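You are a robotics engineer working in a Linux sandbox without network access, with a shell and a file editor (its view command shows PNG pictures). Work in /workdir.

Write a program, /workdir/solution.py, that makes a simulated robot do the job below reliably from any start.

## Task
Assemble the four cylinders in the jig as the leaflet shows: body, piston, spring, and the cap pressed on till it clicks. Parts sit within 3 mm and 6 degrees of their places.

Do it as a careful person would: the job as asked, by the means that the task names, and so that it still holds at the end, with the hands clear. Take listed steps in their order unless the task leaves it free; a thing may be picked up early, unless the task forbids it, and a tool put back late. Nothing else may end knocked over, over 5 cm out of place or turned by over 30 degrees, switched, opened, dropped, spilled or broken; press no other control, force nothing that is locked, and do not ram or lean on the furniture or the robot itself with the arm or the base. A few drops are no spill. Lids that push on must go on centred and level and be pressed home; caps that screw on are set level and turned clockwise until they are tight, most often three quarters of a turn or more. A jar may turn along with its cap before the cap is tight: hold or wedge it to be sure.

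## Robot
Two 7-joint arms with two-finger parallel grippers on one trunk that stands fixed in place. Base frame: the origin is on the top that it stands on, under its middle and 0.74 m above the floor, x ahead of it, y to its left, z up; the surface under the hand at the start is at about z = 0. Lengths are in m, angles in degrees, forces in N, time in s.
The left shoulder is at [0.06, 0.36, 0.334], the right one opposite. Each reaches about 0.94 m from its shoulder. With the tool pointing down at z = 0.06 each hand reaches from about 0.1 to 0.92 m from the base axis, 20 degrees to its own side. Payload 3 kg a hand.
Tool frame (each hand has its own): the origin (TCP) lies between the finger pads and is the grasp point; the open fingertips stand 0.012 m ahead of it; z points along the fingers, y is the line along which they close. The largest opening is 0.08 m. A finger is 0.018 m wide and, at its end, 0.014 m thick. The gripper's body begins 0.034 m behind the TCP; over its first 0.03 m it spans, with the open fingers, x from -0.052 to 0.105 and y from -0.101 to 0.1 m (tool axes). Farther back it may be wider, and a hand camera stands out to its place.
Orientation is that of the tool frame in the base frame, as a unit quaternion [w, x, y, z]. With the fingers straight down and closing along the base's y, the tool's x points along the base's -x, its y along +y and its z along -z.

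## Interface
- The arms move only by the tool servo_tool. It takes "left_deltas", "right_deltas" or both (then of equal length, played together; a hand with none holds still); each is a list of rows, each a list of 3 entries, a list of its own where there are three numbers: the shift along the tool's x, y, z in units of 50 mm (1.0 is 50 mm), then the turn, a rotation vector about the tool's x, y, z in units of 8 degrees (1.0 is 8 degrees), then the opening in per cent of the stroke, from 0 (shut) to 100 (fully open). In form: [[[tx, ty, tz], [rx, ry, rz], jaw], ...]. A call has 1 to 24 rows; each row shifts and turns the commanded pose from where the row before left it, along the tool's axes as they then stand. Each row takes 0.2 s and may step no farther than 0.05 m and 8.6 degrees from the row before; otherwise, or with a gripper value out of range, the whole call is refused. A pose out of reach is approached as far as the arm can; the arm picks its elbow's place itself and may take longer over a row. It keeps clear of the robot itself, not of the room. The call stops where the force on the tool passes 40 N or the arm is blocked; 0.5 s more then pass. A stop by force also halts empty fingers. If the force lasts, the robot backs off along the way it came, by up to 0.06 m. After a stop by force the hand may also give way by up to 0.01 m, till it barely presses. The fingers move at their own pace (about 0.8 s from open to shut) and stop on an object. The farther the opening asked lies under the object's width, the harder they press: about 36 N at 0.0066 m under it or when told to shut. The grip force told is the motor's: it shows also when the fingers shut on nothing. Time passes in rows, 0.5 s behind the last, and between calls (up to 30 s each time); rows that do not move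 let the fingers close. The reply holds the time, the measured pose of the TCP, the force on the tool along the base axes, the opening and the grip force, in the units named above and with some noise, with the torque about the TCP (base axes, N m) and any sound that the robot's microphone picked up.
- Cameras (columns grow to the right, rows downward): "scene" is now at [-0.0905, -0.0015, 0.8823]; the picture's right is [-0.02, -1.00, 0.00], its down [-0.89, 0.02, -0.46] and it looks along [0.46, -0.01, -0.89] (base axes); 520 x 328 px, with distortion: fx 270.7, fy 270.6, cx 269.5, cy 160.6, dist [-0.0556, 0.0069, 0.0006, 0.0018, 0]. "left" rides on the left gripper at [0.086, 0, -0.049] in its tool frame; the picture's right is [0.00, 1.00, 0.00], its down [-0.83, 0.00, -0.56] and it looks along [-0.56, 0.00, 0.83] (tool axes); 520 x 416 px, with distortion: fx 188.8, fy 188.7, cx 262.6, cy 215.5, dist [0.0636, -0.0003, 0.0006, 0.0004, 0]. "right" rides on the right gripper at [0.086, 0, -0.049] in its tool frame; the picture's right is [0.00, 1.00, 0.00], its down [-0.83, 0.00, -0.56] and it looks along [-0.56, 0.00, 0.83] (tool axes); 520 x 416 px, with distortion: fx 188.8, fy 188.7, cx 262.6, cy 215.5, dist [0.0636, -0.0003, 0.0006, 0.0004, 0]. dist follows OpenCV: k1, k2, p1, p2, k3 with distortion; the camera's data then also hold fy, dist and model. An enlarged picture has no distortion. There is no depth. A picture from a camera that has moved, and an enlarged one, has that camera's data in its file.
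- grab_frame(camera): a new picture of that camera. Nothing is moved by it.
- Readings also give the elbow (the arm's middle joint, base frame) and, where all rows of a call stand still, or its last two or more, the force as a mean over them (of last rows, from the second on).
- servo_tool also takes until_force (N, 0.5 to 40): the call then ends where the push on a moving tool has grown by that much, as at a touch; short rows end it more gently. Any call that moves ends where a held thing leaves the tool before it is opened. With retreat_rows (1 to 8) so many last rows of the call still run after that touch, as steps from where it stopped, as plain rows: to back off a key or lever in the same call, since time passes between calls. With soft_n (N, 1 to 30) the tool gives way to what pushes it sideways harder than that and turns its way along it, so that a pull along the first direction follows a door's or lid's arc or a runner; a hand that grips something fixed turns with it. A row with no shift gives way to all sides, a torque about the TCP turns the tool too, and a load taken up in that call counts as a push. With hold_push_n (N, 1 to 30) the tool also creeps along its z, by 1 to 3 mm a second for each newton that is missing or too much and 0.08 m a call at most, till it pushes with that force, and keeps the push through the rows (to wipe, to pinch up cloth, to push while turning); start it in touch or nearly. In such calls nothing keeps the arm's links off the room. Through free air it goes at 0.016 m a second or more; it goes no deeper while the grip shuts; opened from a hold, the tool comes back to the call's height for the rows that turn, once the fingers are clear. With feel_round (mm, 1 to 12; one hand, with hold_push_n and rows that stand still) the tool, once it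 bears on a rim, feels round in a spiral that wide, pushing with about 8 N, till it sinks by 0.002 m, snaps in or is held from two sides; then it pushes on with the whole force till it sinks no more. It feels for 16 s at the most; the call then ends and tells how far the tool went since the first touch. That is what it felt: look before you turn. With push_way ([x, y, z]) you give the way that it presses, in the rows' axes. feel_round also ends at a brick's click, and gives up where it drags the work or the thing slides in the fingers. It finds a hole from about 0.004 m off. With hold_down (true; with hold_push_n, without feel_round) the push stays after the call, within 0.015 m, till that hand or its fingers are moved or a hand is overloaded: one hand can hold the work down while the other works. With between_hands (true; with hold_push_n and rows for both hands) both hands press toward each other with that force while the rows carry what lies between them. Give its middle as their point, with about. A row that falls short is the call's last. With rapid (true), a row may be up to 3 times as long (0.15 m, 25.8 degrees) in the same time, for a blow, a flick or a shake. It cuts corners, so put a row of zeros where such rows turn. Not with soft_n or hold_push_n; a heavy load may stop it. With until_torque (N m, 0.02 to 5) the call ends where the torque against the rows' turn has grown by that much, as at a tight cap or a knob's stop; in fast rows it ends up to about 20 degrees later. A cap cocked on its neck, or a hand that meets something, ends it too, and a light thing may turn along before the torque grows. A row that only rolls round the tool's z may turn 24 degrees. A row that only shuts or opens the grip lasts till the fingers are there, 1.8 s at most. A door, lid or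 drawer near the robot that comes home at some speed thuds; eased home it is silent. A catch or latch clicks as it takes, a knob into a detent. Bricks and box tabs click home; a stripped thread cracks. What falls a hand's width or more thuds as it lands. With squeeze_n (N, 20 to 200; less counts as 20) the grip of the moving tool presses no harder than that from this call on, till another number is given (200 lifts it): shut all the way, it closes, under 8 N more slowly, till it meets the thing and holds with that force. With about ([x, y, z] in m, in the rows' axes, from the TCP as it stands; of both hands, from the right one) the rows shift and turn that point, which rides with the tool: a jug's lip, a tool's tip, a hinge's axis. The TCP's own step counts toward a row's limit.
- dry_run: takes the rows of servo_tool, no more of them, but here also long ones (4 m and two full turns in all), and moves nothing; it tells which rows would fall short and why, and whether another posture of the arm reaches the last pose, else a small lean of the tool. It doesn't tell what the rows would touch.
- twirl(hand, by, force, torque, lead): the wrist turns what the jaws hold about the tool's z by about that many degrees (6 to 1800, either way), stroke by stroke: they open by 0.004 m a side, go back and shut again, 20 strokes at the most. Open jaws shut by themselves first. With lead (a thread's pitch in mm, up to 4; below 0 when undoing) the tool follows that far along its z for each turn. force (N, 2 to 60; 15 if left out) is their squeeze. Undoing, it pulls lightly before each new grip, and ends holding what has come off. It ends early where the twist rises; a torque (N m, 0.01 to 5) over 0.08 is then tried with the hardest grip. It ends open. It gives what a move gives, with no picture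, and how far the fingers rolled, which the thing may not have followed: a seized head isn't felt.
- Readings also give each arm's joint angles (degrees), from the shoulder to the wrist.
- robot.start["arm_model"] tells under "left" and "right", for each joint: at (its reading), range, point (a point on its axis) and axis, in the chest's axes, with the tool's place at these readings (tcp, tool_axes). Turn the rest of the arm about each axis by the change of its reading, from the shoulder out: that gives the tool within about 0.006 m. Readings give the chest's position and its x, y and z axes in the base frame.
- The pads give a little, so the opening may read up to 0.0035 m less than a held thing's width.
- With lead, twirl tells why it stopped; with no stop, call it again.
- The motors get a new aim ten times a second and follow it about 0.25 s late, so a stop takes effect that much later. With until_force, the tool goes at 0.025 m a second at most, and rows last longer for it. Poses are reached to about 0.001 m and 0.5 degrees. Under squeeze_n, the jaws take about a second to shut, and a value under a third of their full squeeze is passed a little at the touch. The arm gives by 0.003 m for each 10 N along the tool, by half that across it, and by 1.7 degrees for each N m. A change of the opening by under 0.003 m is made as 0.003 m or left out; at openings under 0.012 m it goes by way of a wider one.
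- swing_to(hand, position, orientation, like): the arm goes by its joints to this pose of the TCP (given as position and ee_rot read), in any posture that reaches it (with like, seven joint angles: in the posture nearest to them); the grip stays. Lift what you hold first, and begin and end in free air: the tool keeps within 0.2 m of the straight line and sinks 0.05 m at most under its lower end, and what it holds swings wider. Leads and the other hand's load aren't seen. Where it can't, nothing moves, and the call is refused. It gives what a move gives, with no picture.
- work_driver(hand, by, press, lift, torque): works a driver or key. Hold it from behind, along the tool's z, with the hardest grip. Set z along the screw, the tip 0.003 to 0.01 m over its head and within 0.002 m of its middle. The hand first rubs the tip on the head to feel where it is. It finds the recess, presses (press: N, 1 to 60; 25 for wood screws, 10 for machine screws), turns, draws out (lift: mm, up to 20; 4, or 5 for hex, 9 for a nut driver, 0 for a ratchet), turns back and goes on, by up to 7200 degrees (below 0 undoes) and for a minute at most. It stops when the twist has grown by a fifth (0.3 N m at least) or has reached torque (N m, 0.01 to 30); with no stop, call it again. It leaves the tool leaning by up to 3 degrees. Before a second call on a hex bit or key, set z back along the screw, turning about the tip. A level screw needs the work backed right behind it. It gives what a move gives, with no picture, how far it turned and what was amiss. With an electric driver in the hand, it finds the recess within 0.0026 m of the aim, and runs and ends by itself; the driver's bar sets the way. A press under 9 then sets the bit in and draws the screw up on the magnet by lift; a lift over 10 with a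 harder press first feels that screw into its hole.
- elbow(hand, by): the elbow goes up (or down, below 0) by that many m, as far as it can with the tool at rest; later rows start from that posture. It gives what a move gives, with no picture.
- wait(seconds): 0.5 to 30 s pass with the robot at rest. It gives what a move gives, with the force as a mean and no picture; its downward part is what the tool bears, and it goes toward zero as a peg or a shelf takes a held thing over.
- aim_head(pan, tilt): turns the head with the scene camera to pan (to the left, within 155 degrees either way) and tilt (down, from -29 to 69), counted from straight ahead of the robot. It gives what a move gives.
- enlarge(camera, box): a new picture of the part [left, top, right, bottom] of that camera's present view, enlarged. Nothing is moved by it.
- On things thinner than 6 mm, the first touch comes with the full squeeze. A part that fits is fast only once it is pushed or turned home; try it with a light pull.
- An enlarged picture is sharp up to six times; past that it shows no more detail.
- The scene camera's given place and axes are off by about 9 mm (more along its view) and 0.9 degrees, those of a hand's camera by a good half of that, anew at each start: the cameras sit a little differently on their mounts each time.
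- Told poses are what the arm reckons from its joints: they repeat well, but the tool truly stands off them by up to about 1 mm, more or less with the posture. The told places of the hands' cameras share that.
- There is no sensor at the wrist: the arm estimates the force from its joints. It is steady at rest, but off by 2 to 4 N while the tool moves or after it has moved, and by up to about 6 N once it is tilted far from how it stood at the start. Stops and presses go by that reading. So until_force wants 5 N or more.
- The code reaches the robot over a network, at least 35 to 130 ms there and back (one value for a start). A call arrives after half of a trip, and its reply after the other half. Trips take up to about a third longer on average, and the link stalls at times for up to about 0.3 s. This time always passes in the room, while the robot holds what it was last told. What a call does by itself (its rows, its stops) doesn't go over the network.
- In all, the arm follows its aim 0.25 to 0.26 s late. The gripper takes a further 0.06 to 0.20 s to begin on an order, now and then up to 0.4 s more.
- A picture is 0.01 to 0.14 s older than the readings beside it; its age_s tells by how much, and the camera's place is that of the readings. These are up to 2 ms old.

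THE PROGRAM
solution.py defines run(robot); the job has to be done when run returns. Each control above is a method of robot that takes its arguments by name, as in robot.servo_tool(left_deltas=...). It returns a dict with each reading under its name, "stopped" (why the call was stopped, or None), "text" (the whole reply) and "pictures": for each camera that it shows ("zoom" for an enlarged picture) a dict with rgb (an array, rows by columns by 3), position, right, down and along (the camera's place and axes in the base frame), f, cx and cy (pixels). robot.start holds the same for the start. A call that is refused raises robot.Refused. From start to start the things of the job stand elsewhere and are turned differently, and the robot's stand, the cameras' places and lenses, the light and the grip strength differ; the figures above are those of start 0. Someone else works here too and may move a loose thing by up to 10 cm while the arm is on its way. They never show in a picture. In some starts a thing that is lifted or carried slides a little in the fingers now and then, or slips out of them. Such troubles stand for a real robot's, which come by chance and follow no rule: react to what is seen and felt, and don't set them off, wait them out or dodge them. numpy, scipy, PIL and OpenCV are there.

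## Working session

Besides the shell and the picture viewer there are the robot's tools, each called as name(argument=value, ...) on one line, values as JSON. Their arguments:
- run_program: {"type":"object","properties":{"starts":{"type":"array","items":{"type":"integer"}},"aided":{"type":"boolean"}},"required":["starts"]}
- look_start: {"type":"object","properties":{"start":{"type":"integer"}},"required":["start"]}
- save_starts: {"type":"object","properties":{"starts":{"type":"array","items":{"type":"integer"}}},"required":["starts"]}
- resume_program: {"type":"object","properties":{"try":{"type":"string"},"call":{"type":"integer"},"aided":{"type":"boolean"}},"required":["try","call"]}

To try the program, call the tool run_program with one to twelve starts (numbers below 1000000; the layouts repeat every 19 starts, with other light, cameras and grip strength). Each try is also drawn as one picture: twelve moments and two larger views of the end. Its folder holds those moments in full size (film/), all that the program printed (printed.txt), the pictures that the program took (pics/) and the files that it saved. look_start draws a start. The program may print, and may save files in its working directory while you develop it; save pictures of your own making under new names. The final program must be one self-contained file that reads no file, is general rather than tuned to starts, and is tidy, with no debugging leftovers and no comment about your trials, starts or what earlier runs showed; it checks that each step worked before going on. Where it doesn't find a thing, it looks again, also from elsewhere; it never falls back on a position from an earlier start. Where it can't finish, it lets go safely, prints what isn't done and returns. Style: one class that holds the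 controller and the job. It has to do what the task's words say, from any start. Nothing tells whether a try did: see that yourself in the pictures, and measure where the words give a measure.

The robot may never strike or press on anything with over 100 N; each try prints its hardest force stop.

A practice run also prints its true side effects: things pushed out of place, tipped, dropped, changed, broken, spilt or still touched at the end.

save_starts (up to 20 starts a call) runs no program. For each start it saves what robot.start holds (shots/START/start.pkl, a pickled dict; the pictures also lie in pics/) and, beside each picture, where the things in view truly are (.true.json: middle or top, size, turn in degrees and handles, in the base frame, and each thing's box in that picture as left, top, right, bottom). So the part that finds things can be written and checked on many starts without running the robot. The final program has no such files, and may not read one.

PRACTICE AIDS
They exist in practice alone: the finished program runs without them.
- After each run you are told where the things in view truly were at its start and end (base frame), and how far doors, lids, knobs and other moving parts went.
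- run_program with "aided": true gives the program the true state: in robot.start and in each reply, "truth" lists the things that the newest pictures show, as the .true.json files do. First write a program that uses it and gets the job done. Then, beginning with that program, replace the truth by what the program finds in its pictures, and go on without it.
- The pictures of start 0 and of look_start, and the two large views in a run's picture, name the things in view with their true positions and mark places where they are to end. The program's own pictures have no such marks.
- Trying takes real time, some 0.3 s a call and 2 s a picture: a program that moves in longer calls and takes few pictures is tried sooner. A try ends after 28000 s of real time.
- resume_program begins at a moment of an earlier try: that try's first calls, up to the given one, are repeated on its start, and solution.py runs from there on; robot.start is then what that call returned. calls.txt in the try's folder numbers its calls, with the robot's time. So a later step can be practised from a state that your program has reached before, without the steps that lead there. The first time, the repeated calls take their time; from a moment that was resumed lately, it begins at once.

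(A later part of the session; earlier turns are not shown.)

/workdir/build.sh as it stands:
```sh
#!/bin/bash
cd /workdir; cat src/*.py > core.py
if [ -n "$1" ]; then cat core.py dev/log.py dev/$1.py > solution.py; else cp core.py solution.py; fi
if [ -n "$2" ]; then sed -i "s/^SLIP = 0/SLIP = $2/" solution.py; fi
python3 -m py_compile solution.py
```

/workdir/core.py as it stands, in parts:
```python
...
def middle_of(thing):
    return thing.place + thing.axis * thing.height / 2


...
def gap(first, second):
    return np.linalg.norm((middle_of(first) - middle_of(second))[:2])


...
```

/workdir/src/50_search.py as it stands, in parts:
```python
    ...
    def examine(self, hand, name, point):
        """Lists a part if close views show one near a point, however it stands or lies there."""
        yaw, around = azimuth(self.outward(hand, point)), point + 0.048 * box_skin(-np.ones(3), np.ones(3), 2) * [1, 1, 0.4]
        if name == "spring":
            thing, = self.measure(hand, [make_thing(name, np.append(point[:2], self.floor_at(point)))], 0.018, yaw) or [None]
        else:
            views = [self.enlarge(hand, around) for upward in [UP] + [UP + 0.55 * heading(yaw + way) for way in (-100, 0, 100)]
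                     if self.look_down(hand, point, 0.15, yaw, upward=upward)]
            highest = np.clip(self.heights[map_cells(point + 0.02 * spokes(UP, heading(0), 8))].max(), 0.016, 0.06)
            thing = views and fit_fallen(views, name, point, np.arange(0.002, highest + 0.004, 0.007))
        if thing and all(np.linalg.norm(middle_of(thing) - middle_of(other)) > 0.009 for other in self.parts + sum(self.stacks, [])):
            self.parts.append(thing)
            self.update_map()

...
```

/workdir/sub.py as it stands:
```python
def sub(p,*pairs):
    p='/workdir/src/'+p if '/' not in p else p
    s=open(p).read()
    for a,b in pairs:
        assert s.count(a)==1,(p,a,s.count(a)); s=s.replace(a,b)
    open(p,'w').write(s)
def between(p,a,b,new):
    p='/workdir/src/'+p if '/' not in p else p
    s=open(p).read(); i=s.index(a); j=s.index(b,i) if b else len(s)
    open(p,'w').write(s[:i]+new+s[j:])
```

```bash
cd /workdir && python3 - <<'EOF'
from sub import *
sub('50_search.py',('''        if thing and all(np.linalg.norm(middle_of(thing) - middle_of(other)) > 0.009 for other in self.parts + sum(self.stacks, [])):''',
'''        if thing and all(gap(thing, other) > 0.009 or other.colour != thing.colour for other in self.parts + sum(self.stacks, [])):'''))
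EOF
./build.sh trace 2 && timeout 500 python3 kinsim.py "0,0" 3 2>&1 | tail -5
```

```text
3 (0.0, 0.0) [4, 4, 4, 4] 4 calls 287 swings 14 q4 162 maxstrain 0.7 tilts [-20, -20, -20, -20, -10, -10, -10, -10, -10, -10, -10, -10, 15, 15, 15, 15, 30, 30, 30, 30, 30, 30] [] slant0.2:black body slant0.2:spring slant0.2:cap 37s
```

run_program(starts=[34,56,101,107,116,117,118,119], aided=true)

```text
start 34: the program ran to its end; ended at 1806 s after 1109 calls; force stops 0; side effects: none; picture: runs/031_start34/film.png
truly, at the start (base frame, m): black cylinder body middle [0.368, 0.28, 0.041], turned -90.0 degrees; small silver piston middle [0.385, -0.151, 0.024], turned -90.0 degrees; return spring middle [0.368, 0.073, 0.007], turned -92.0 degrees; red cylinder body middle [0.397, 0.396, 0.017], turned -105.0 degrees; large black piston middle [0.265, -0.151, 0.024], turned -90.0 degrees; return spring middle [0.39, -0.183, 0.011], turned -167.0 degrees; silver cylinder body middle [0.257, 0.433, 0.017], turned -105.0 degrees; large black piston middle [0.445, -0.151, 0.024], turned -90.0 degrees; return spring middle [0.436, 0.209, 0.007], turned 90.0 degrees; black cylinder body middle [0.327, 0.414, 0.017], turned -105.0 degrees; small silver piston middle [0.325, -0.151, 0.024], turned -90.0 degrees; return spring middle [0.46, 0.048, 0.007], turned 86.0 degrees; blue end cap middle [0.253, -0.334, 0.01], turned -71.0 degrees; blue end cap middle [0.318, -0.312, 0.01], turned -71.0 degrees; blue end cap middle [0.382, -0.29, 0.01], turned -71.0 degrees; blue end cap middle [0.446, -0.269, 0.01], turned -71.0 degrees
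truly, at the end (base frame, m): black cylinder body middle [0.298, 0.182, 0.027], turned -60.0 degrees; return spring middle [0.298, 0.182, 0.029], turned -90.0 degrees; red cylinder body middle [0.298, 0.114, 0.027], turned -106.0 degrees; return spring middle [0.299, -0.021, 0.029], turned -135.0 degrees; silver cylinder body middle [0.298, 0.046, 0.027], turned -82.0 degrees; large black piston middle [0.389, 0.022, 0.009], turned -45.0 degrees; return spring middle [0.299, 0.114, 0.029], turned 59.0 degrees; black cylinder body middle [0.298, -0.022, 0.027], turned -46.0 degrees; small silver piston middle [0.298, -0.021, 0.037], turned -146.0 degrees; return spring middle [0.46, 0.048, 0.007], turned 86.0 degrees; blue end cap middle [0.253, -0.334, 0.01], turned -71.0 degrees; blue end cap middle [0.298, -0.022, 0.043], turned 85.0 degrees; blue end cap middle [0.298, 0.114, 0.043], turned -21.0 degrees; blue end cap middle [0.298, 0.182, 0.043], turned -27.0 degrees
Not done: cylinder 3 from the left lacks black piston, spring, cap.
  slip #176 silver body travel [378, 46, 115] -> [361, 159, 13] tilt 0
  slip #248 silver piston travel [303, 187, 119] -> [359, 137, 8] tilt 103
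  slip #304 black piston travel [282, -30, 95] -> [270, -139, 24] tilt 0
  slip #356 black piston travel [319, 121, 124] -> [380, 31, 9] tilt 108
  slip #808 silver piston travel [334, 132, 105] -> [372, 130, 20] tilt 0
  slip #853 spring travel [374, 169, 107] -> [374, 100, 7] tilt 0
  slip #981 cap travel [327, -70, 92] -> [349, -147, 10] tilt 0
  slip #1048 cap travel [337, -90, 126] -> [330, -96, 12] tilt 27
stacks [4, 4, 1, 4] pressed [0, 1, 3] calls 1109 pics 297 time 1806.4 bumps 0 grip@381 grip@416 grip@450 grip@488 grip@526 grip@558 grip@592 ease_off@624 grip@628 grip@663 grip@697 grip@735 grip@771 put_down@806

start 56: the program ran to its end; ended at 3082 s after 2148 calls; force stops 0; side effects: none; picture: runs/031_start56/film.png
truly, at the start (base frame, m): black cylinder body middle [0.368, 0.18, 0.041], turned -90.0 degrees; small silver piston middle [0.352, -0.233, 0.024], turned -99.0 degrees; return spring middle [0.502, 0.07, 0.007], turned -101.0 degrees; red cylinder body middle [0.433, 0.293, 0.017], turned -85.0 degrees; large black piston middle [0.233, -0.215, 0.024], turned -99.0 degrees; silver cylinder body middle [0.29, 0.282, 0.017], turned -85.0 degrees; large black piston middle [0.411, -0.242, 0.024], turned -99.0 degrees; black cylinder body middle [0.362, 0.287, 0.017], turned -85.0 degrees; small silver piston middle [0.292, -0.224, 0.024], turned -99.0 degrees; blue end cap middle [0.334, -0.387, 0.01], turned -83.0 degrees; blue end cap middle [0.401, -0.379, 0.01], turned -83.0 degrees; blue end cap middle [0.469, -0.371, 0.01], turned -83.0 degrees; blue end cap middle [0.537, -0.363, 0.01], turned -83.0 degrees; leaflet middle [0.642, -0.08, 0.133], turned -90.0 degrees; pressure gauge middle [0.473, 0.437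, 0.027], turned -90.0 degrees; green air coupling middle [0.473, 0.493, 0.027], turned -90.0 degrees
truly, at the end (base frame, m): black cylinder body middle [0.298, 0.082, 0.027], turned -108.0 degrees; small silver piston middle [0.298, -0.122, 0.037], turned -115.0 degrees; return spring middle [0.296, 0.085, 0.031], turned -132.0 degrees; red cylinder body middle [0.297, 0.014, 0.027], turned -72.0 degrees; large black piston middle [0.298, -0.054, 0.037], turned 81.0 degrees; silver cylinder body middle [0.298, -0.054, 0.027], turned -73.0 degrees; large black piston middle [0.297, 0.015, 0.037], turned -133.0 degrees; return spring middle [0.301, 0.076, 0.04], turned -15.0 degrees; black cylinder body middle [0.298, -0.122, 0.027], turned -175.0 degrees; small silver piston middle [0.297, 0.086, 0.039], turned 43.0 degrees; return spring middle [0.296, 0.015, 0.029], turned -176.0 degrees; blue end cap middle [0.363, -0.102, 0.006], turned -140.0 degrees; blue end cap middle [0.297, 0.014, 0.043], turned -37.0 degrees; blue end cap middle [0.297, -0.054, 0.043], turned -45.0 degrees; blue end cap middle [0.537, -0.363, 0.01], turned -83.0 degrees
Not done: cylinder 1 from the left lacks cap.
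 Not done: cylinder 4 from the left lacks spring, cap.
  slip #126 black body insert [299, 83, 67] -> [298, 83, 27] tilt 0
  slip #142 red body travel [416, 197, 115] -> [420, 263, 20] tilt 10
  slip #252 black piston travel [299, 14, 98] -> [132, -21, 9] tilt 108
  slip #466 black piston travel [297, -54, 96] -> [370, -70, 9] tilt 108
  slip #575 spring travel [297, 84, 92] -> [305, 74, 45] tilt 5
  slip #787 spring travel [415, 258, 150] -> [369, 265, 10] tilt 90
  slip #1176 cap travel [265, -26, 135] -> [361, -108, 6] tilt 180
  slip #1961 cap travel [300, -54, 93] -> [367, -54, 6] tilt 0
stacks [3, 4, 4, 2] pressed [1, 2] calls 2148 pics 622 time 3081.5 bumps 0 put_down@293 put_down@333 search_a@370 put_down@499 search_l@592 put_down@722 put_down@785 put_down@810 search_a@843 search_l@922 search_a@1003 search_l@1084 put_down@1260 put_down@1334 grip@1353 put_down@1419 put_down@1496 put_down@1568 ease_off@1598 ease_off@1599 ease_off@1600 ease_off@1601 ease_off@1602 put_down@1644 put_down@1709 put_down@1773 put_down@1837 put_down@1901 grip@1979 grip@2013 grip@2049 grip@2083

start 101: the program ran to its end; ended at 1565 s after 1027 calls; force stops 0; side effects: none; picture: runs/031_start101/film.png
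truly, at the start (base frame, m): black cylinder body middle [0.375, 0.281, 0.041], turned -85.0 degrees; small silver piston middle [0.339, -0.136, 0.024], turned -80.0 degrees; red cylinder body middle [0.443, 0.42, 0.017], turned -68.0 degrees; large black piston middle [0.221, -0.157, 0.024], turned -80.0 degrees; return spring middle [0.515, 0.184, 0.007], turned -172.0 degrees; silver cylinder body middle [0.31, 0.367, 0.017], turned -68.0 degrees; large black piston middle [0.398, -0.126, 0.024], turned -80.0 degrees; black cylinder body middle [0.377, 0.393, 0.017], turned -68.0 degrees; small silver piston middle [0.28, -0.146, 0.024], turned -80.0 degrees; blue end cap middle [0.232, -0.309, 0.01], turned -81.0 degrees; blue end cap middle [0.299, -0.298, 0.01], turned -81.0 degrees; blue end cap middle [0.367, -0.287, 0.01], turned -81.0 degrees; blue end cap middle [0.434, -0.276, 0.01], turned -81.0 degrees; leaflet middle [0.646, 0.026, 0.133], turned -92.0 degrees; pressure gauge middle [0.473, 0.537, 0.027], turned -90.0 degrees; green air coupling middle [0.473, 0.593, 0.027], turned -90.0 degrees
truly, at the end (base frame, m): black cylinder body middle [0.298, 0.182, 0.027], turned -101.0 degrees; return spring middle [0.297, -0.022, 0.029], turned 174.0 degrees; red cylinder body middle [0.298, 0.114, 0.027], turned -129.0 degrees; return spring middle [0.297, 0.115, 0.029], turned -168.0 degrees; silver cylinder body middle [0.298, 0.045, 0.027], turned -128.0 degrees; large black piston middle [0.38, 0.003, 0.009], turned 138.0 degrees; return spring middle [0.467, -0.059, 0.007], turned -96.0 degrees; black cylinder body middle [0.298, -0.022, 0.027], turned -128.0 degrees; small silver piston middle [0.298, -0.022, 0.037], turned -50.0 degrees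; return spring middle [0.298, 0.182, 0.029], turned -36.0 degrees; blue end cap middle [0.232, -0.309, 0.01], turned -81.0 degrees; blue end cap middle [0.298, 0.114, 0.043], turned 126.0 degrees; blue end cap middle [0.298, 0.182, 0.043], turned 117.0 degrees; blue end cap middle [0.298, -0.022, 0.043], turned -36.0 degrees
Not done: cylinder 3 from the left lacks black piston, spring, cap.
  slip #255 black piston travel [318, 39, 126] -> [379, 4, 9] tilt 108
  slip #932 cap travel [315, -218, 155] -> [307, -272, 11] tilt 6
stacks [4, 4, 1, 4] pressed [0, 1, 3] calls 1027 pics 298 time 1565.4 bumps 0 grip@169 grip@306 examine@327 grip@345 examine@363 grip@383 examine@407 grip@429 examine@451 grip@471 examine@499 grip@517 examine@535 grip@553 examine@573 grip@595 ease_off@614 examine@618 grip@638 examine@657 grip@677 examine@698 grip@716 examine@736 grip@754 examine@774

start 107: the program ran to its end; ended at 1674 s after 987 calls; force stops 0; side effects: none; picture: runs/031_start107/film.png
truly, at the start (base frame, m): black cylinder body middle [0.368, 0.08, 0.041], turned -90.0 degrees; return spring middle [0.488, -0.178, 0.007], turned -169.0 degrees; red cylinder body middle [0.387, 0.221, 0.017], turned -73.0 degrees; large black piston middle [0.277, -0.322, 0.024], turned -83.0 degrees; silver cylinder body middle [0.249, 0.179, 0.017], turned -73.0 degrees; large black piston middle [0.456, -0.3, 0.024], turned -83.0 degrees; black cylinder body middle [0.318, 0.2, 0.017], turned -73.0 degrees; return spring middle [0.479, -0.103, 0.007], turned -103.0 degrees; blue end cap middle [0.279, -0.528, 0.01], turned -68.0 degrees; blue end cap middle [0.342, -0.502, 0.01], turned -68.0 degrees; blue end cap middle [0.405, -0.476, 0.01],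 turned -68.0 degrees; leaflet middle [0.642, -0.18, 0.133], turned -90.0 degrees; pressure gauge middle [0.473, 0.337, 0.027], turned -90.0 degrees; green air coupling middle [0.473, 0.393, 0.027], turned -90.0 degrees; long green tray middle [0.366, -0.311, 0.005], turned -83.0 degrees; fittings holder middle [0.473, 0.385, 0.009], turned -90.0 degrees
truly, at the end (base frame, m): black cylinder body middle [0.298, -0.017, 0.027], turned -91.0 degrees; small silver piston middle [0.298, -0.017, 0.037], turned -125.0 degrees; return spring middle [0.296, -0.155, 0.029], turned -166.0 degrees; red cylinder body middle [0.298, -0.086, 0.027], turned -89.0 degrees; return spring middle [0.297, -0.019, 0.029], turned 156.0 degrees; silver cylinder body middle [0.298, -0.154, 0.027], turned -42.0 degrees; large black piston middle [0.298, -0.155, 0.037], turned -35.0 degrees; return spring middle [0.298, -0.222, 0.029], turned 88.0 degrees; black cylinder body middle [0.298, -0.222, 0.027], turned -104.0 degrees; small silver piston middle [0.298, -0.223, 0.037], turned -130.0 degrees; return spring middle [0.298, -0.085, 0.029], turned -134.0 degrees; blue end cap middle [0.298, -0.155, 0.043], turned 30.0 degrees; blue end cap middle [0.299, -0.086, 0.043], turned 15.0 degrees; blue end cap middle [0.298, -0.017, 0.042], turned 8.0 degrees; blue end cap middle [0.504, -0.113, 0.006], turned 83.0 degrees
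Not done: cylinder 4 from the left lacks cap.
  slip #146 red body travel [377, 110, 84] -> [389, 158, 19] tilt 23
  slip #191 silver body travel [285, -11, 92] -> [273, 71, 13] tilt 0
  slip #252 silver piston travel [356, -130, 114] -> [368, -160, 8] tilt 103
  slip #413 spring travel [377, -154, 126] -> [418, -162, 17] tilt 0
  slip #483 cap travel [371, -109, 106] -> [380, -180, 6] tilt 180
stacks [4, 4, 4, 3] pressed [0, 1, 2] calls 987 pics 241 time 1673.7 bumps 0 put_down@332 put_down@628 put_down@657 put_down@684 put_down@711 put_down@739 put_down@766 put_down@797 put_down@826 put_down@860 put_down@894 put_down@940 put_down@967

start 116: the program ran to its end; ended at 1976 s after 1327 calls; force stops 0; side effects: none; picture: runs/031_start116/film.png
truly, at the start (base frame, m): black cylinder body middle [0.368, -0.02, 0.041], turned -90.0 degrees; small silver piston middle [0.428, -0.44, 0.024], turned -89.0 degrees; return spring middle [0.437, 0.095, 0.01], turned -91.0 degrees; red cylinder body middle [0.405, 0.117, 0.017], turned -91.0 degrees; large black piston middle [0.308, -0.442, 0.024], turned -89.0 degrees; silver cylinder body middle [0.261, 0.119, 0.017], turned -91.0 degrees; large black piston middle [0.488, -0.44, 0.024], turned -89.0 degrees; return spring middle [0.483, -0.168, 0.007], turned 33.0 degrees; black cylinder body middle [0.333, 0.118, 0.017], turned -91.0 degrees; small silver piston middle [0.368, -0.441, 0.024], turned -89.0 degrees; return spring middle [0.507, -0.661, 0.007], turned 70.0 degrees; blue end cap middle [0.232, -0.559, 0.01], turned -98.0 degrees; blue end cap middle [0.299, -0.568, 0.01], turned -98.0 degrees; blue end cap middle [0.367, -0.577, 0.01], turned -98.0 degrees; blue end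 cap middle [0.434, -0.586, 0.01], turned -98.0 degrees; long green tray middle [0.398, -0.441, 0.005], turned -89.0 degrees
truly, at the end (base frame, m): black cylinder body middle [0.299, -0.118, 0.027], turned -98.0 degrees; small silver piston middle [0.299, -0.322, 0.037], turned -59.0 degrees; red cylinder body middle [0.298, -0.186, 0.027], turned -121.0 degrees; silver cylinder body middle [0.298, -0.254, 0.027], turned -104.0 degrees; large black piston middle [0.299, -0.254, 0.037], turned 18.0 degrees; black cylinder body middle [0.298, -0.322, 0.027], turned 1.0 degrees; return spring middle [0.3, -0.255, 0.029], turned 148.0 degrees; blue end cap middle [0.299, -0.118, 0.042], turned -8.0 degrees; blue end cap middle [0.298, -0.186, 0.042], turned -37.0 degrees; blue end cap middle [0.368, -0.275, 0.006], turned 97.0 degrees; blue end cap middle [0.298, -0.254, 0.042], turned -38.0 degrees
Not done: cylinder 4 from the left lacks spring, cap.
  slip #129 black body insert [299, -118, 70] -> [298, -117, 27] tilt 0
  slip #185 black body travel [434, -213, 130] -> [528, -169, 20] tilt 90
  slip #281 black piston grip [319, -444, 80] -> [310, -441, 24] tilt 0
  slip #381 spring travel [375, -186, 125] -> [515, -186, 7] tilt 0
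  slip #468 spring travel [520, 100, 84] -> [627, 290, 7] tilt 0
  slip #1270 cap travel [336, -243, 96] -> [368, -275, 6] tilt 180
stacks [4, 4, 4, 2] pressed [0, 1, 2] calls 1327 pics 364 time 1975.7 bumps 0 put_down@211 grip@274 grip@425 put_down@464 measure@495 examine@495 measure@502 examine@502 measure@540 examine@540 search_l@474 search_a@572 grip@665 measure@679 examine@679 grip@703 measure@718 examine@718 grip@746 measure@761 examine@761 grip@785 measure@800 examine@800 grip@824 measure@839 examine@839 grip@867 measure@881 examine@881 grip@905 measure@921 examine@921 grip@948 measure@965 examine@965 grip@991 measure@1008 examine@1008 grip@1035 measure@1050 examine@1050 measure@1064 examine@1064 grip@1076 measure@1095 examine@1095 measure@1115 examine@1115 measure@1123 examine@1123 measure@1137 examine@1137 search_l@1084

start 117: the program ran to its end; ended at 2463 s after 1375 calls; force stops 0; side effects: none; picture: runs/031_start117/film.png
truly, at the start (base frame, m): black cylinder body middle [0.368, 0.18, 0.041], turned -90.0 degrees; small silver piston middle [0.318, -0.262, 0.024], turned -98.0 degrees; return spring middle [0.49, 0.386, 0.007], turned -73.0 degrees; red cylinder body middle [0.406, 0.308, 0.017], turned -96.0 degrees; large black piston middle [0.2, -0.244, 0.024], turned -98.0 degrees; silver cylinder body middle [0.263, 0.322, 0.017], turned -96.0 degrees; large black piston middle [0.378, -0.271, 0.024], turned -98.0 degrees; black cylinder body middle [0.334, 0.315, 0.017], turned -96.0 degrees; small silver piston middle [0.259, -0.253, 0.024], turned -98.0 degrees; blue end cap middle [0.272, -0.403, 0.01], turned -93.0 degrees; blue end cap middle [0.34, -0.407, 0.01], turned -93.0 degrees; blue end cap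 middle [0.408, -0.411, 0.01], turned -93.0 degrees; blue end cap middle [0.476, -0.415, 0.01], turned -93.0 degrees; pressure gauge middle [0.473, 0.437, 0.027], turned -90.0 degrees; leaflet middle [0.642, -0.08, 0.133], turned -90.0 degrees; green air coupling middle [0.473, 0.493, 0.027], turned -90.0 degrees
truly, at the end (base frame, m): black cylinder body middle [0.298, -0.123, 0.027], turned -21.0 degrees; small silver piston middle [0.298, -0.123, 0.037], turned -65.0 degrees; return spring middle [0.299, -0.122, 0.029], turned -35.0 degrees; red cylinder body middle [0.298, 0.015, 0.027], turned -145.0 degrees; return spring middle [0.297, 0.016, 0.029], turned 0.0 degrees; silver cylinder body middle [0.298, -0.054, 0.027], turned -141.0 degrees; return spring middle [0.3, 0.082, 0.029], turned 82.0 degrees; black cylinder body middle [0.299, 0.082, 0.027], turned -112.0 degrees; return spring middle [0.297, -0.054, 0.029], turned -23.0 degrees; blue end cap middle [0.298, -0.054, 0.043], turned 70.0 degrees; blue end cap middle [0.299, 0.082, 0.042], turned 164.0 degrees; blue end cap middle [0.467, -0.18, 0.006], turned -46.0 degrees; blue end cap middle [0.298, 0.015, 0.043], turned 27.0 degrees
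Not done: cylinder 4 from the left lacks cap.
  slip #127 black body travel [298, 159, 116] -> [313, 196, 20] tilt 90
  slip #190 red body grip [406, 307, 53] -> [405, 306, 17] tilt 0
  slip #321 black piston travel [338, -62, 122] -> [152, -120, 9] tilt 108
  slip #396 black piston travel [200, -123, 141] -> [246, -177, 9] tilt 108
  slip #517 spring travel [299, 81, 92] -> [359, -16, 7] tilt 90
  slip #598 spring travel [448, 17, 152] -> [490, 76, 7] tilt 90
  slip #661 spring grip [477, 64, 53] -> [496, 81, 7] tilt 180
  slip #703 cap travel [384, -142, 117] -> [392, -150, 20] tilt 90
  slip #783 cap travel [232, -25, 126] -> [221, 5, 6] tilt 180
stacks [4, 4, 4, 3] pressed [0, 1, 2] calls 1375 pics 327 time 2463.0 bumps 0 examine@143 grip@183 put_down@252 put_down@394 examine@405 put_down@443 put_down@616 grip@654 put_down@858 put_down@892 put_down@921 put_down@986 put_down@1020 put_down@1057 put_down@1094 put_down@1123 put_down@1160 grip@1181 put_down@1215 put_down@1252 put_down@1284 put_down@1313 put_down@1350

start 118: the program ran to its end; ended at 1708 s after 979 calls; force stops 0; side effects: none; picture: runs/031_start118/film.png
truly, at the start (base frame, m): black cylinder body middle [0.368, 0.23, 0.041], turned -90.0 degrees; small silver piston middle [0.346, -0.186, 0.024], turned -85.0 degrees; red cylinder body middle [0.361, 0.339, 0.017], turned -108.0 degrees; large black piston middle [0.227, -0.196, 0.024], turned -85.0 degrees; return spring middle [0.506, 0.133, 0.007], turned 158.0 degrees; silver cylinder body middle [0.223, 0.382, 0.017], turned -108.0 degrees; large black piston middle [0.406, -0.181, 0.024], turned -85.0 degrees; black cylinder body middle [0.292, 0.36, 0.017], turned -108.0 degrees; small silver piston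 middle [0.287, -0.191, 0.024], turned -85.0 degrees; return spring middle [0.446, -0.216, 0.017], turned -48.0 degrees; blue end cap middle [0.286, -0.318, 0.01], turned -101.0 degrees; blue end cap middle [0.352, -0.331, 0.01], turned -101.0 degrees; blue end cap middle [0.419, -0.344, 0.01], turned -101.0 degrees; blue end cap middle [0.486, -0.357, 0.01], turned -101.0 degrees; leaflet middle [0.647, -0.027, 0.133], turned -91.0 degrees; pressure gauge middle [0.473, 0.487, 0.027], turned -90.0 degrees
truly, at the end (base frame, m): black cylinder body middle [0.298, 0.132, 0.027], turned 58.0 degrees; return spring middle [0.299, 0.066, 0.029], turned 9.0 degrees; red cylinder body middle [0.298, 0.065, 0.027], turned -108.0 degrees; return spring middle [0.297, -0.002, 0.029], turned 161.0 degrees; silver cylinder body middle [0.298, -0.004, 0.027], turned -74.0 degrees; return spring middle [0.299, 0.131, 0.029], turned 160.0 degrees; black cylinder body middle [0.298, -0.072, 0.027], turned -15.0 degrees; small silver piston middle [0.298, -0.073, 0.037], turned -71.0 degrees; blue end cap middle [0.524, -0.155, 0.006], turned 61.0 degrees; blue end cap middle [0.298, 0.132, 0.043], turned -41.0 degrees; blue end cap middle [0.298, 0.065, 0.043], turned -117.0 degrees; blue end cap middle [0.297, -0.004, 0.043], turned -58.0 degrees
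Not done: cylinder 4 from the left lacks cap.
  slip #136 black body travel [299, 132, 68] -> [355, 141, 19] tilt 22
  slip #233 black body travel [374, -51, 116] -> [355, -39, 13] tilt 0
  slip #445 cap travel [317, -63, 112] -> [368, -176, 10] tilt 180
  slip #595 cap travel [371, -182, 151] -> [372, -181, 10] tilt 180
stacks [4, 4, 4, 3] pressed [0, 1, 2] calls 979 pics 229 time 1708.0 bumps 0 ease_off@117 put_down@593 put_down@627 put_down@654 put_down@685 put_down@718 put_down@752 put_down@793 put_down@827 put_down@863 put_down@893 put_down@929 put_down@958

start 119: the program ran to its end; ended at 2408 s after 1335 calls; force stops 0; side effects: none; picture: runs/031_start119/film.png
truly, at the start (base frame, m): black cylinder body middle [0.388, 0.181, 0.043], turned 93.0 degrees; small silver piston middle [0.404, -0.262, 0.024], turned -90.0 degrees; red cylinder body middle [0.469, 0.305, 0.017], turned -80.0 degrees; large black piston middle [0.284, -0.261, 0.024], turned -90.0 degrees; return spring middle [0.484, -0.006, 0.007], turned 131.0 degrees; silver cylinder body middle [0.327, 0.28, 0.017], turned -80.0 degrees; large black piston middle [0.464, -0.262, 0.024], turned -90.0 degrees; return spring middle [0.575, -0.365, 0.007], turned 88.0 degrees; black cylinder body middle [0.398, 0.292, 0.017], turned -80.0 degrees; small silver piston middle [0.344, -0.261, 0.024], turned -90.0 degrees; blue end cap middle [0.316, -0.39, 0.01], turned -89.0 degrees; blue end cap middle [0.384, -0.389, 0.01], turned -89.0 degrees; blue end cap middle [0.452, -0.387, 0.01], turned -89.0 degrees; blue end cap middle [0.52, -0.386, 0.01], turned -89.0 degrees; leaflet middle [0.642, -0.08, 0.133], turned -90.0 degrees; long grey tray middle [0.398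, 0.292, 0.005], turned -80.0 degrees
truly, at the end (base frame, m): black cylinder body middle [0.298, -0.123, 0.027], turned 89.0 degrees; return spring middle [0.3, 0.082, 0.029], turned 7.0 degrees; red cylinder body middle [0.298, 0.014, 0.027], turned -81.0 degrees; return spring middle [0.297, 0.016, 0.029], turned 122.0 degrees; silver cylinder body middle [0.298, -0.054, 0.027], turned -152.0 degrees; large black piston middle [0.299, -0.054, 0.037], turned -91.0 degrees; black cylinder body middle [0.298, 0.082, 0.027], turned -127.0 degrees; small silver piston middle [0.298, -0.123, 0.037], turned 122.0 degrees; blue end cap middle [0.508, -0.157, 0.006], turned 3.0 degrees; blue end cap middle [0.298, 0.082, 0.042], turned -30.0 degrees; blue end cap middle [0.297, 0.014, 0.043], turned 0.0 degrees; blue end cap middle [0.299, -0.054, 0.043], turned -30.0 degrees
Not done: cylinder 4 from the left lacks cap.
  slip #126 black body travel [297, 83, 70] -> [295, 203, 20] tilt 90
  slip #191 red body travel [337, -53, 116] -> [525, -76, 13] tilt 0
  slip #280 black body travel [311, 206, 151] -> [299, 202, 20] tilt 90
  slip #389 silver piston travel [328, -197, 123] -> [346, -204, 10] tilt 110
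  slip #513 silver piston travel [480, -160, 99] -> [434, -186, 8] tilt 103
  slip #610 spring grip [484, -5, 44] -> [485, -6, 7] tilt 0
  slip #772 spring travel [355, -360, 687] -> [408, -359, 11] tilt 180
  slip #819 cap travel [328, -79, 98] -> [390, -169, 6] tilt 180
stacks [4, 4, 4, 3] pressed [0, 1, 2] calls 1335 pics 317 time 2407.5 bumps 0 examine@143 put_down@278 examine@294 examine@302 put_down@335 grip@474 put_down@509 put_down@543 grip@603 grip@639 put_down@666 measure@685 examine@685 grip@712 grip@731 grip@747 put_down@768 measure@785 examine@785 put_down@973 put_down@1004 put_down@1035 put_down@1065 put_down@1091 put_down@1127 put_down@1160 put_down@1190 put_down@1225 put_down@1254 put_down@1282 put_down@1311
```

```bash
cd /workdir && ls && wc -l src/*.py && cat build.sh && cat src/00_head.py
```

```text
__pycache__
a.pkl
a.txt
b.pkl
b.txt
ba.py
build.sh
cache
cache.py
cam.py
core.py
dev
dl.py
drops.py
held_springs.pkl
k1.txt
k2.txt
kin.py
kinsim.py
mont.py
new1.py
new2.py
new3.py
o.png
pics
rl.py
runs
seat.py
seg.py
shots
solution.py
src
src_024
src_025
src_028
src_029
src_old3
src_old4
start0
sub.py
t1.py
t10.py
t11.py
t12.py
t13.py
t14.py
t15.py
t16.py
t17.py
t18.py
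t19.py
t2.py
t20.py
t21.py
t22.py
t23.py
t24.py
t25.py
t26.py
t27.py
t28.py
t29.py
t3.py
t30.py
t31.py
t32.py
t33.py
t34.py
t35.py
t36.py
t37.py
t38.py
t39.py
t4.py
t40.py
t41.py
t42.py
t43.py
t44.py
t45.py
t46.py
t47.py
t48.py
t49.py
t5.py
t50.py
t51.py
t52.py
t53.py
t54.py
t55.py
t56.py
t57.py
t58.py
t59.py
t6.py
t60.py
t61.py
t62.py
t63.py
t64.py
t65.py
t66.py
t67.py
t68.py
t69.py
t7.py
t70.py
t71.py
t72.py
t73.py
t74.py
t75.py
t76.py
t8.py
t80.py
t81.py
t82.py
t83.py
t84.py
t85.py
t9.py
tr.sh
v
xlib.py
  103 src/00_head.py
  197 src/10_geom.py
  103 src/12_map.py
  172 src/14_shapes.py
   44 src/15_fit.py
  221 src/16_find.py
   74 src/17_grasp.py
  179 src/20_motion.py
  160 src/30_travel.py
   61 src/40_calib.py
  130 src/50_search.py
  261 src/60_handle.py
   59 src/70_job.py
 1764 total
#!/bin/bash
cd /workdir; cat src/*.py > core.py
if [ -n "$1" ]; then cat core.py dev/log.py dev/$1.py > solution.py; else cp core.py solution.py; fi
if [ -n "$2" ]; then sed -i "s/^SLIP = 0/SLIP = $2/" solution.py; fi
python3 -m py_compile solution.py
"""Assembles four pneumatic cylinders in their jig: bodies, pistons, springs, caps."""
import functools
import heapq
import itertools
import re
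from types import SimpleNamespace

import cv2
import numpy as np
from scipy import ndimage
from scipy.optimize import least_squares, minimize
from scipy.spatial.transform import Rotation

HANDS = ("left", "right")
UP = np.array([0.0, 0.0, 1.0])
STROKE = 0.08
CAMERA_ON_TOOL = np.array([0.086, 0.0, -0.049])
CAMERA_AXES = Rotation.from_euler("YZ", [-34.21, 90], degrees=True).as_matrix()

# Directions in colour space; the cameras draw brightness more sharply than hue.
YELLOW = np.array([0.0, 1.0, -1.0])
GREY = np.array([0.3, 0.59, 0.11], np.float32)
EDGE_COLOURS = np.array([GREY, [0.15, -0.15, 0], [-0.075, -0.075, 0.15]]).T

# The jig, in the frame of its label strip: x toward the seats, y along their row.
STRIP_HEIGHT = 0.014
SEAT_PITCH = 0.068
SEAT_BEHIND_STRIP = 0.0365
STRIP_SIZE = (0.016, 0.250)
LABEL_SIZE = (0.011, 0.032)
PLATE_MIDDLE, PLATE_SIZE, PLATE_HEIGHT = (0.032, 0, 0), (0.083, 0.281), 0.019

# Sections of the round things as (radius, height) in mm, counterclockwise.
BODY_OUTSIDE = [(0, 0), (20, 0.3), (20, 24.4), (19.4, 25), (15.7, 25), (14.85, 24.2)]
ROD = [(4, 4.6), (4, 36), (2.75, 39), (0, 39)]
SECTIONS = {
    "narrow body": BODY_OUTSIDE + [(14.85, 22), (12.7, 22), (11.85, 20.5), (11.85, 3), (0, 3)],
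    "wide body": BODY_OUTSIDE + [(14.85, 3), (0, 3)],
    "small piston": [(0, 0), (11.5, 0.3), (11.5, 4.6)] + ROD,
    "large piston": [(0, 0), (14.5, 0.3), (14.5, 4.6)] + ROD,
    "spring": [(5.5, 0), (7, 0), (7, 14), (5.5, 14)],
    "coil": [(5.4, 0), (7, 0)],
    "cap": [(4.5, 0), (14.6, 0), (14.6, 3.1), (19.3, 3.1), (19.9, 3.7), (19.9, 11.3), (19.3, 12), (4.5, 12)],
    "seat": [(25.5, 0), (25.5, 5), (22.8, 5), (20.7, 3), (20.7, 0)]}

# The parts: section, colour, a spot on the face that shows it (radius, height), the height of the grip and the width there.
PARTS = {
    "black body": ("narrow body", "black", (0.0175, 0.025), 0.022, 0.040),
    "red body": ("wide body", "red", (0.0175, 0.025), 0.022, 0.040),
    "silver body": ("wide body", "silver", (0.0175, 0.025), 0.022, 0.040),
    "cap": ("cap", "blue", (0.012, 0.012), 0.0105, 0.040),
    "silver piston": ("small piston", "silver", (0.008, 0.0046), 0.032, 0.008),
    "black piston": ("large piston", "black", (0.010, 0.0046), 0.032, 0.008),
    "spring": ("spring", "silver", (0.0062, 0.0135), 0.007, 0.014)}
COIL_PITCH, COIL_SLANT = 0.00235, 4

# The score from which on a sighting counts: in a search, and at a close look.
SEARCH_SCORE, CLOSE_SCORE = 0.45, 0.32

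# The area of new edges (square mm) from which on a spot is worth a close look.
FRESH_AREA = 80

# Body, piston, spring and cap: the height of the part's foot where it can first touch and where it is let go,
# and the score from which on it counts as seen in its place.
STEPS = [(0.019, 0.014, 0.45), (0.039, 0.017, 0.45), (0.056, 0.040, 0.55), (0.056, 0.037, 0.45)]
SPRING_AT_REST = 0.0216

# The tilts at which the hand can work just over the bench.
TILT_RANGE = (-22, 46)

# Room (degrees) that each joint should keep from the ends of its range.
JOINT_ROOM = np.radians([20, 15, 20, 20, 18, 15, 25])
JOINT_LEAST_ROOM = np.radians([8, 8, 8, 3, 6, 6, 8])
EASY_REACH = 0.68
PARKED = np.radians([0, -32, 0, 95, 0, 117, 0])

# The strain of a posture up to which a part is fitted, and what it counts to set a part down for a new grasp instead.
MOST_STRAIN, REGRASP_COST = 3.0, 6.0

# The fingers' opening beyond a part's width, their opening for pressing a cap, and the lean at which a part still goes in.
JAW_ROOM, PRESS_OPENING, MOST_LEAN = 0.013, 0.014, 10

# The last stretch of the way to a grasp, which runs along the fingers.
APPROACH = 0.018

# Tries for each step, and the shift and height of the stands for each new search of the whole station.
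TRIES_PER_STEP = 12
SEARCH_STANDS = [(0.04, 0.3), (-0.04, 0.27), (0.08, 0.33)]

# Views of the label strip for calibrating a hand camera: roll, tilt, distance and shift of the aim.
CALIBRATION_STANDS = [(0, 30, 0.2, (0, -0.08)), (0, 20, 0.17, (0, 0.09)), (-60, 0, 0.14, (0.04, 0.05)),
                      (0, -10, 0.11, (0.04, 0)), (60, 0, 0.14, (0.02, -0.04)), (120, 0, 0.14, (0, 0.04))]

# The map of heights: its corner, its cells' size and number.
MAP_CORNER, MAP_CELL, MAP_SHAPE = np.array([-0.4, -1.1]), 0.0025, (600, 880)
FOOT_RADIUS = 0.113
STATION_HALF_WIDTH, NEAREST_WALL, WALL_BEHIND_STRIP = 0.6, 0.525, 0.485
TRAY_FLOOR, TRAY_RIM, CHUTE_FLOOR = 0.004, 0.011, 0.028
HOLDER_HEIGHT, STOCK_HEIGHT, TALLEST = 0.018, 0.056, 0.27

# The hand as boxes (low and high corner) in the tool frame: body, side block, camera, wrist.
HAND_BOXES = [((-0.022, -0.102, -0.12), (0.022, 0.102, -0.034)), ((-0.053, -0.016, -0.085), (-0.02, 0.016, -0.043)),
              ((0.07, -0.013, -0.082), (0.106, 0.013, -0.047)), ((-0.045, -0.045, -0.22), (0.045, 0.045, -0.105))]
```

```bash
cd /workdir && cat src/70_job.py
```

```text
    # ---------------------------------------------------------------- the job

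    def add_part(self, seat):
        """One try at fetching the next part for a seat and fitting it."""
        name = self.wanted[seat][len(self.stacks[seat])]
        if self.search_stands and not any(thing.name == name for thing in self.parts):
            self.search_all()
            self.search_lost(name, self.seats[seat].place)
        choices = [thing for thing in self.parts if thing.name == name]
        if not choices:
            return
        missing = self.missing(name)
        hand = self.pick(min(choices, key=lambda thing: gap(thing, self.seats[seat]) + (not stands(thing))), seat)
        if self.holds(hand) and lean_left(self.held[hand]) < MOST_LEAN and self.insert(hand, seat):
            self.leave_on(hand, seat)
        elif self.holds(hand):
            self.put_down(hand)
        if self.missing(name) > missing:
            self.held[hand] = None
            self.search_seats(hand, name, self.last_seen)
            self.search_lost(name, self.last_seen)

    def assemble(self):
        """All bodies, then all pistons, all springs and all caps, each cap pressed home at once."""
        for step, seat in itertools.product(range(4), range(4)):
            for _ in range(TRIES_PER_STEP):
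                if len(self.stacks[seat]) == step:
                    self.add_part(seat)
                if len(self.stacks[seat]) == 4 and seat not in self.pressed:
                    self.press(seat)

    def finish(self):
        """Sets down what is still held, raises both arms and tells what is not done."""
        for hand in HANDS:
            try:
                if self.holds(hand):
                    self.put_down(hand)
                self.park(hand)
            except (RuntimeError, self.robot.Refused) as trouble:
                print(f"While clearing away: {trouble}.")
        if not self.stacks:
            print("Not done: no cylinder is assembled.")
        for seat, stack in enumerate(self.stacks):
            if seat not in self.pressed:
                lacking = ", ".join(self.wanted[seat][len(stack):]) or "its cap's click"
                print(f"Not done: cylinder {seat + 1} from the left lacks {lacking}.")

    def work(self):
        try:
            self.survey()
            self.assemble()
        except (RuntimeError, self.robot.Refused) as trouble:
            print(f"Stopped: {trouble}.")
        self.finish()


def run(robot):
    Assembler(robot).work()
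```

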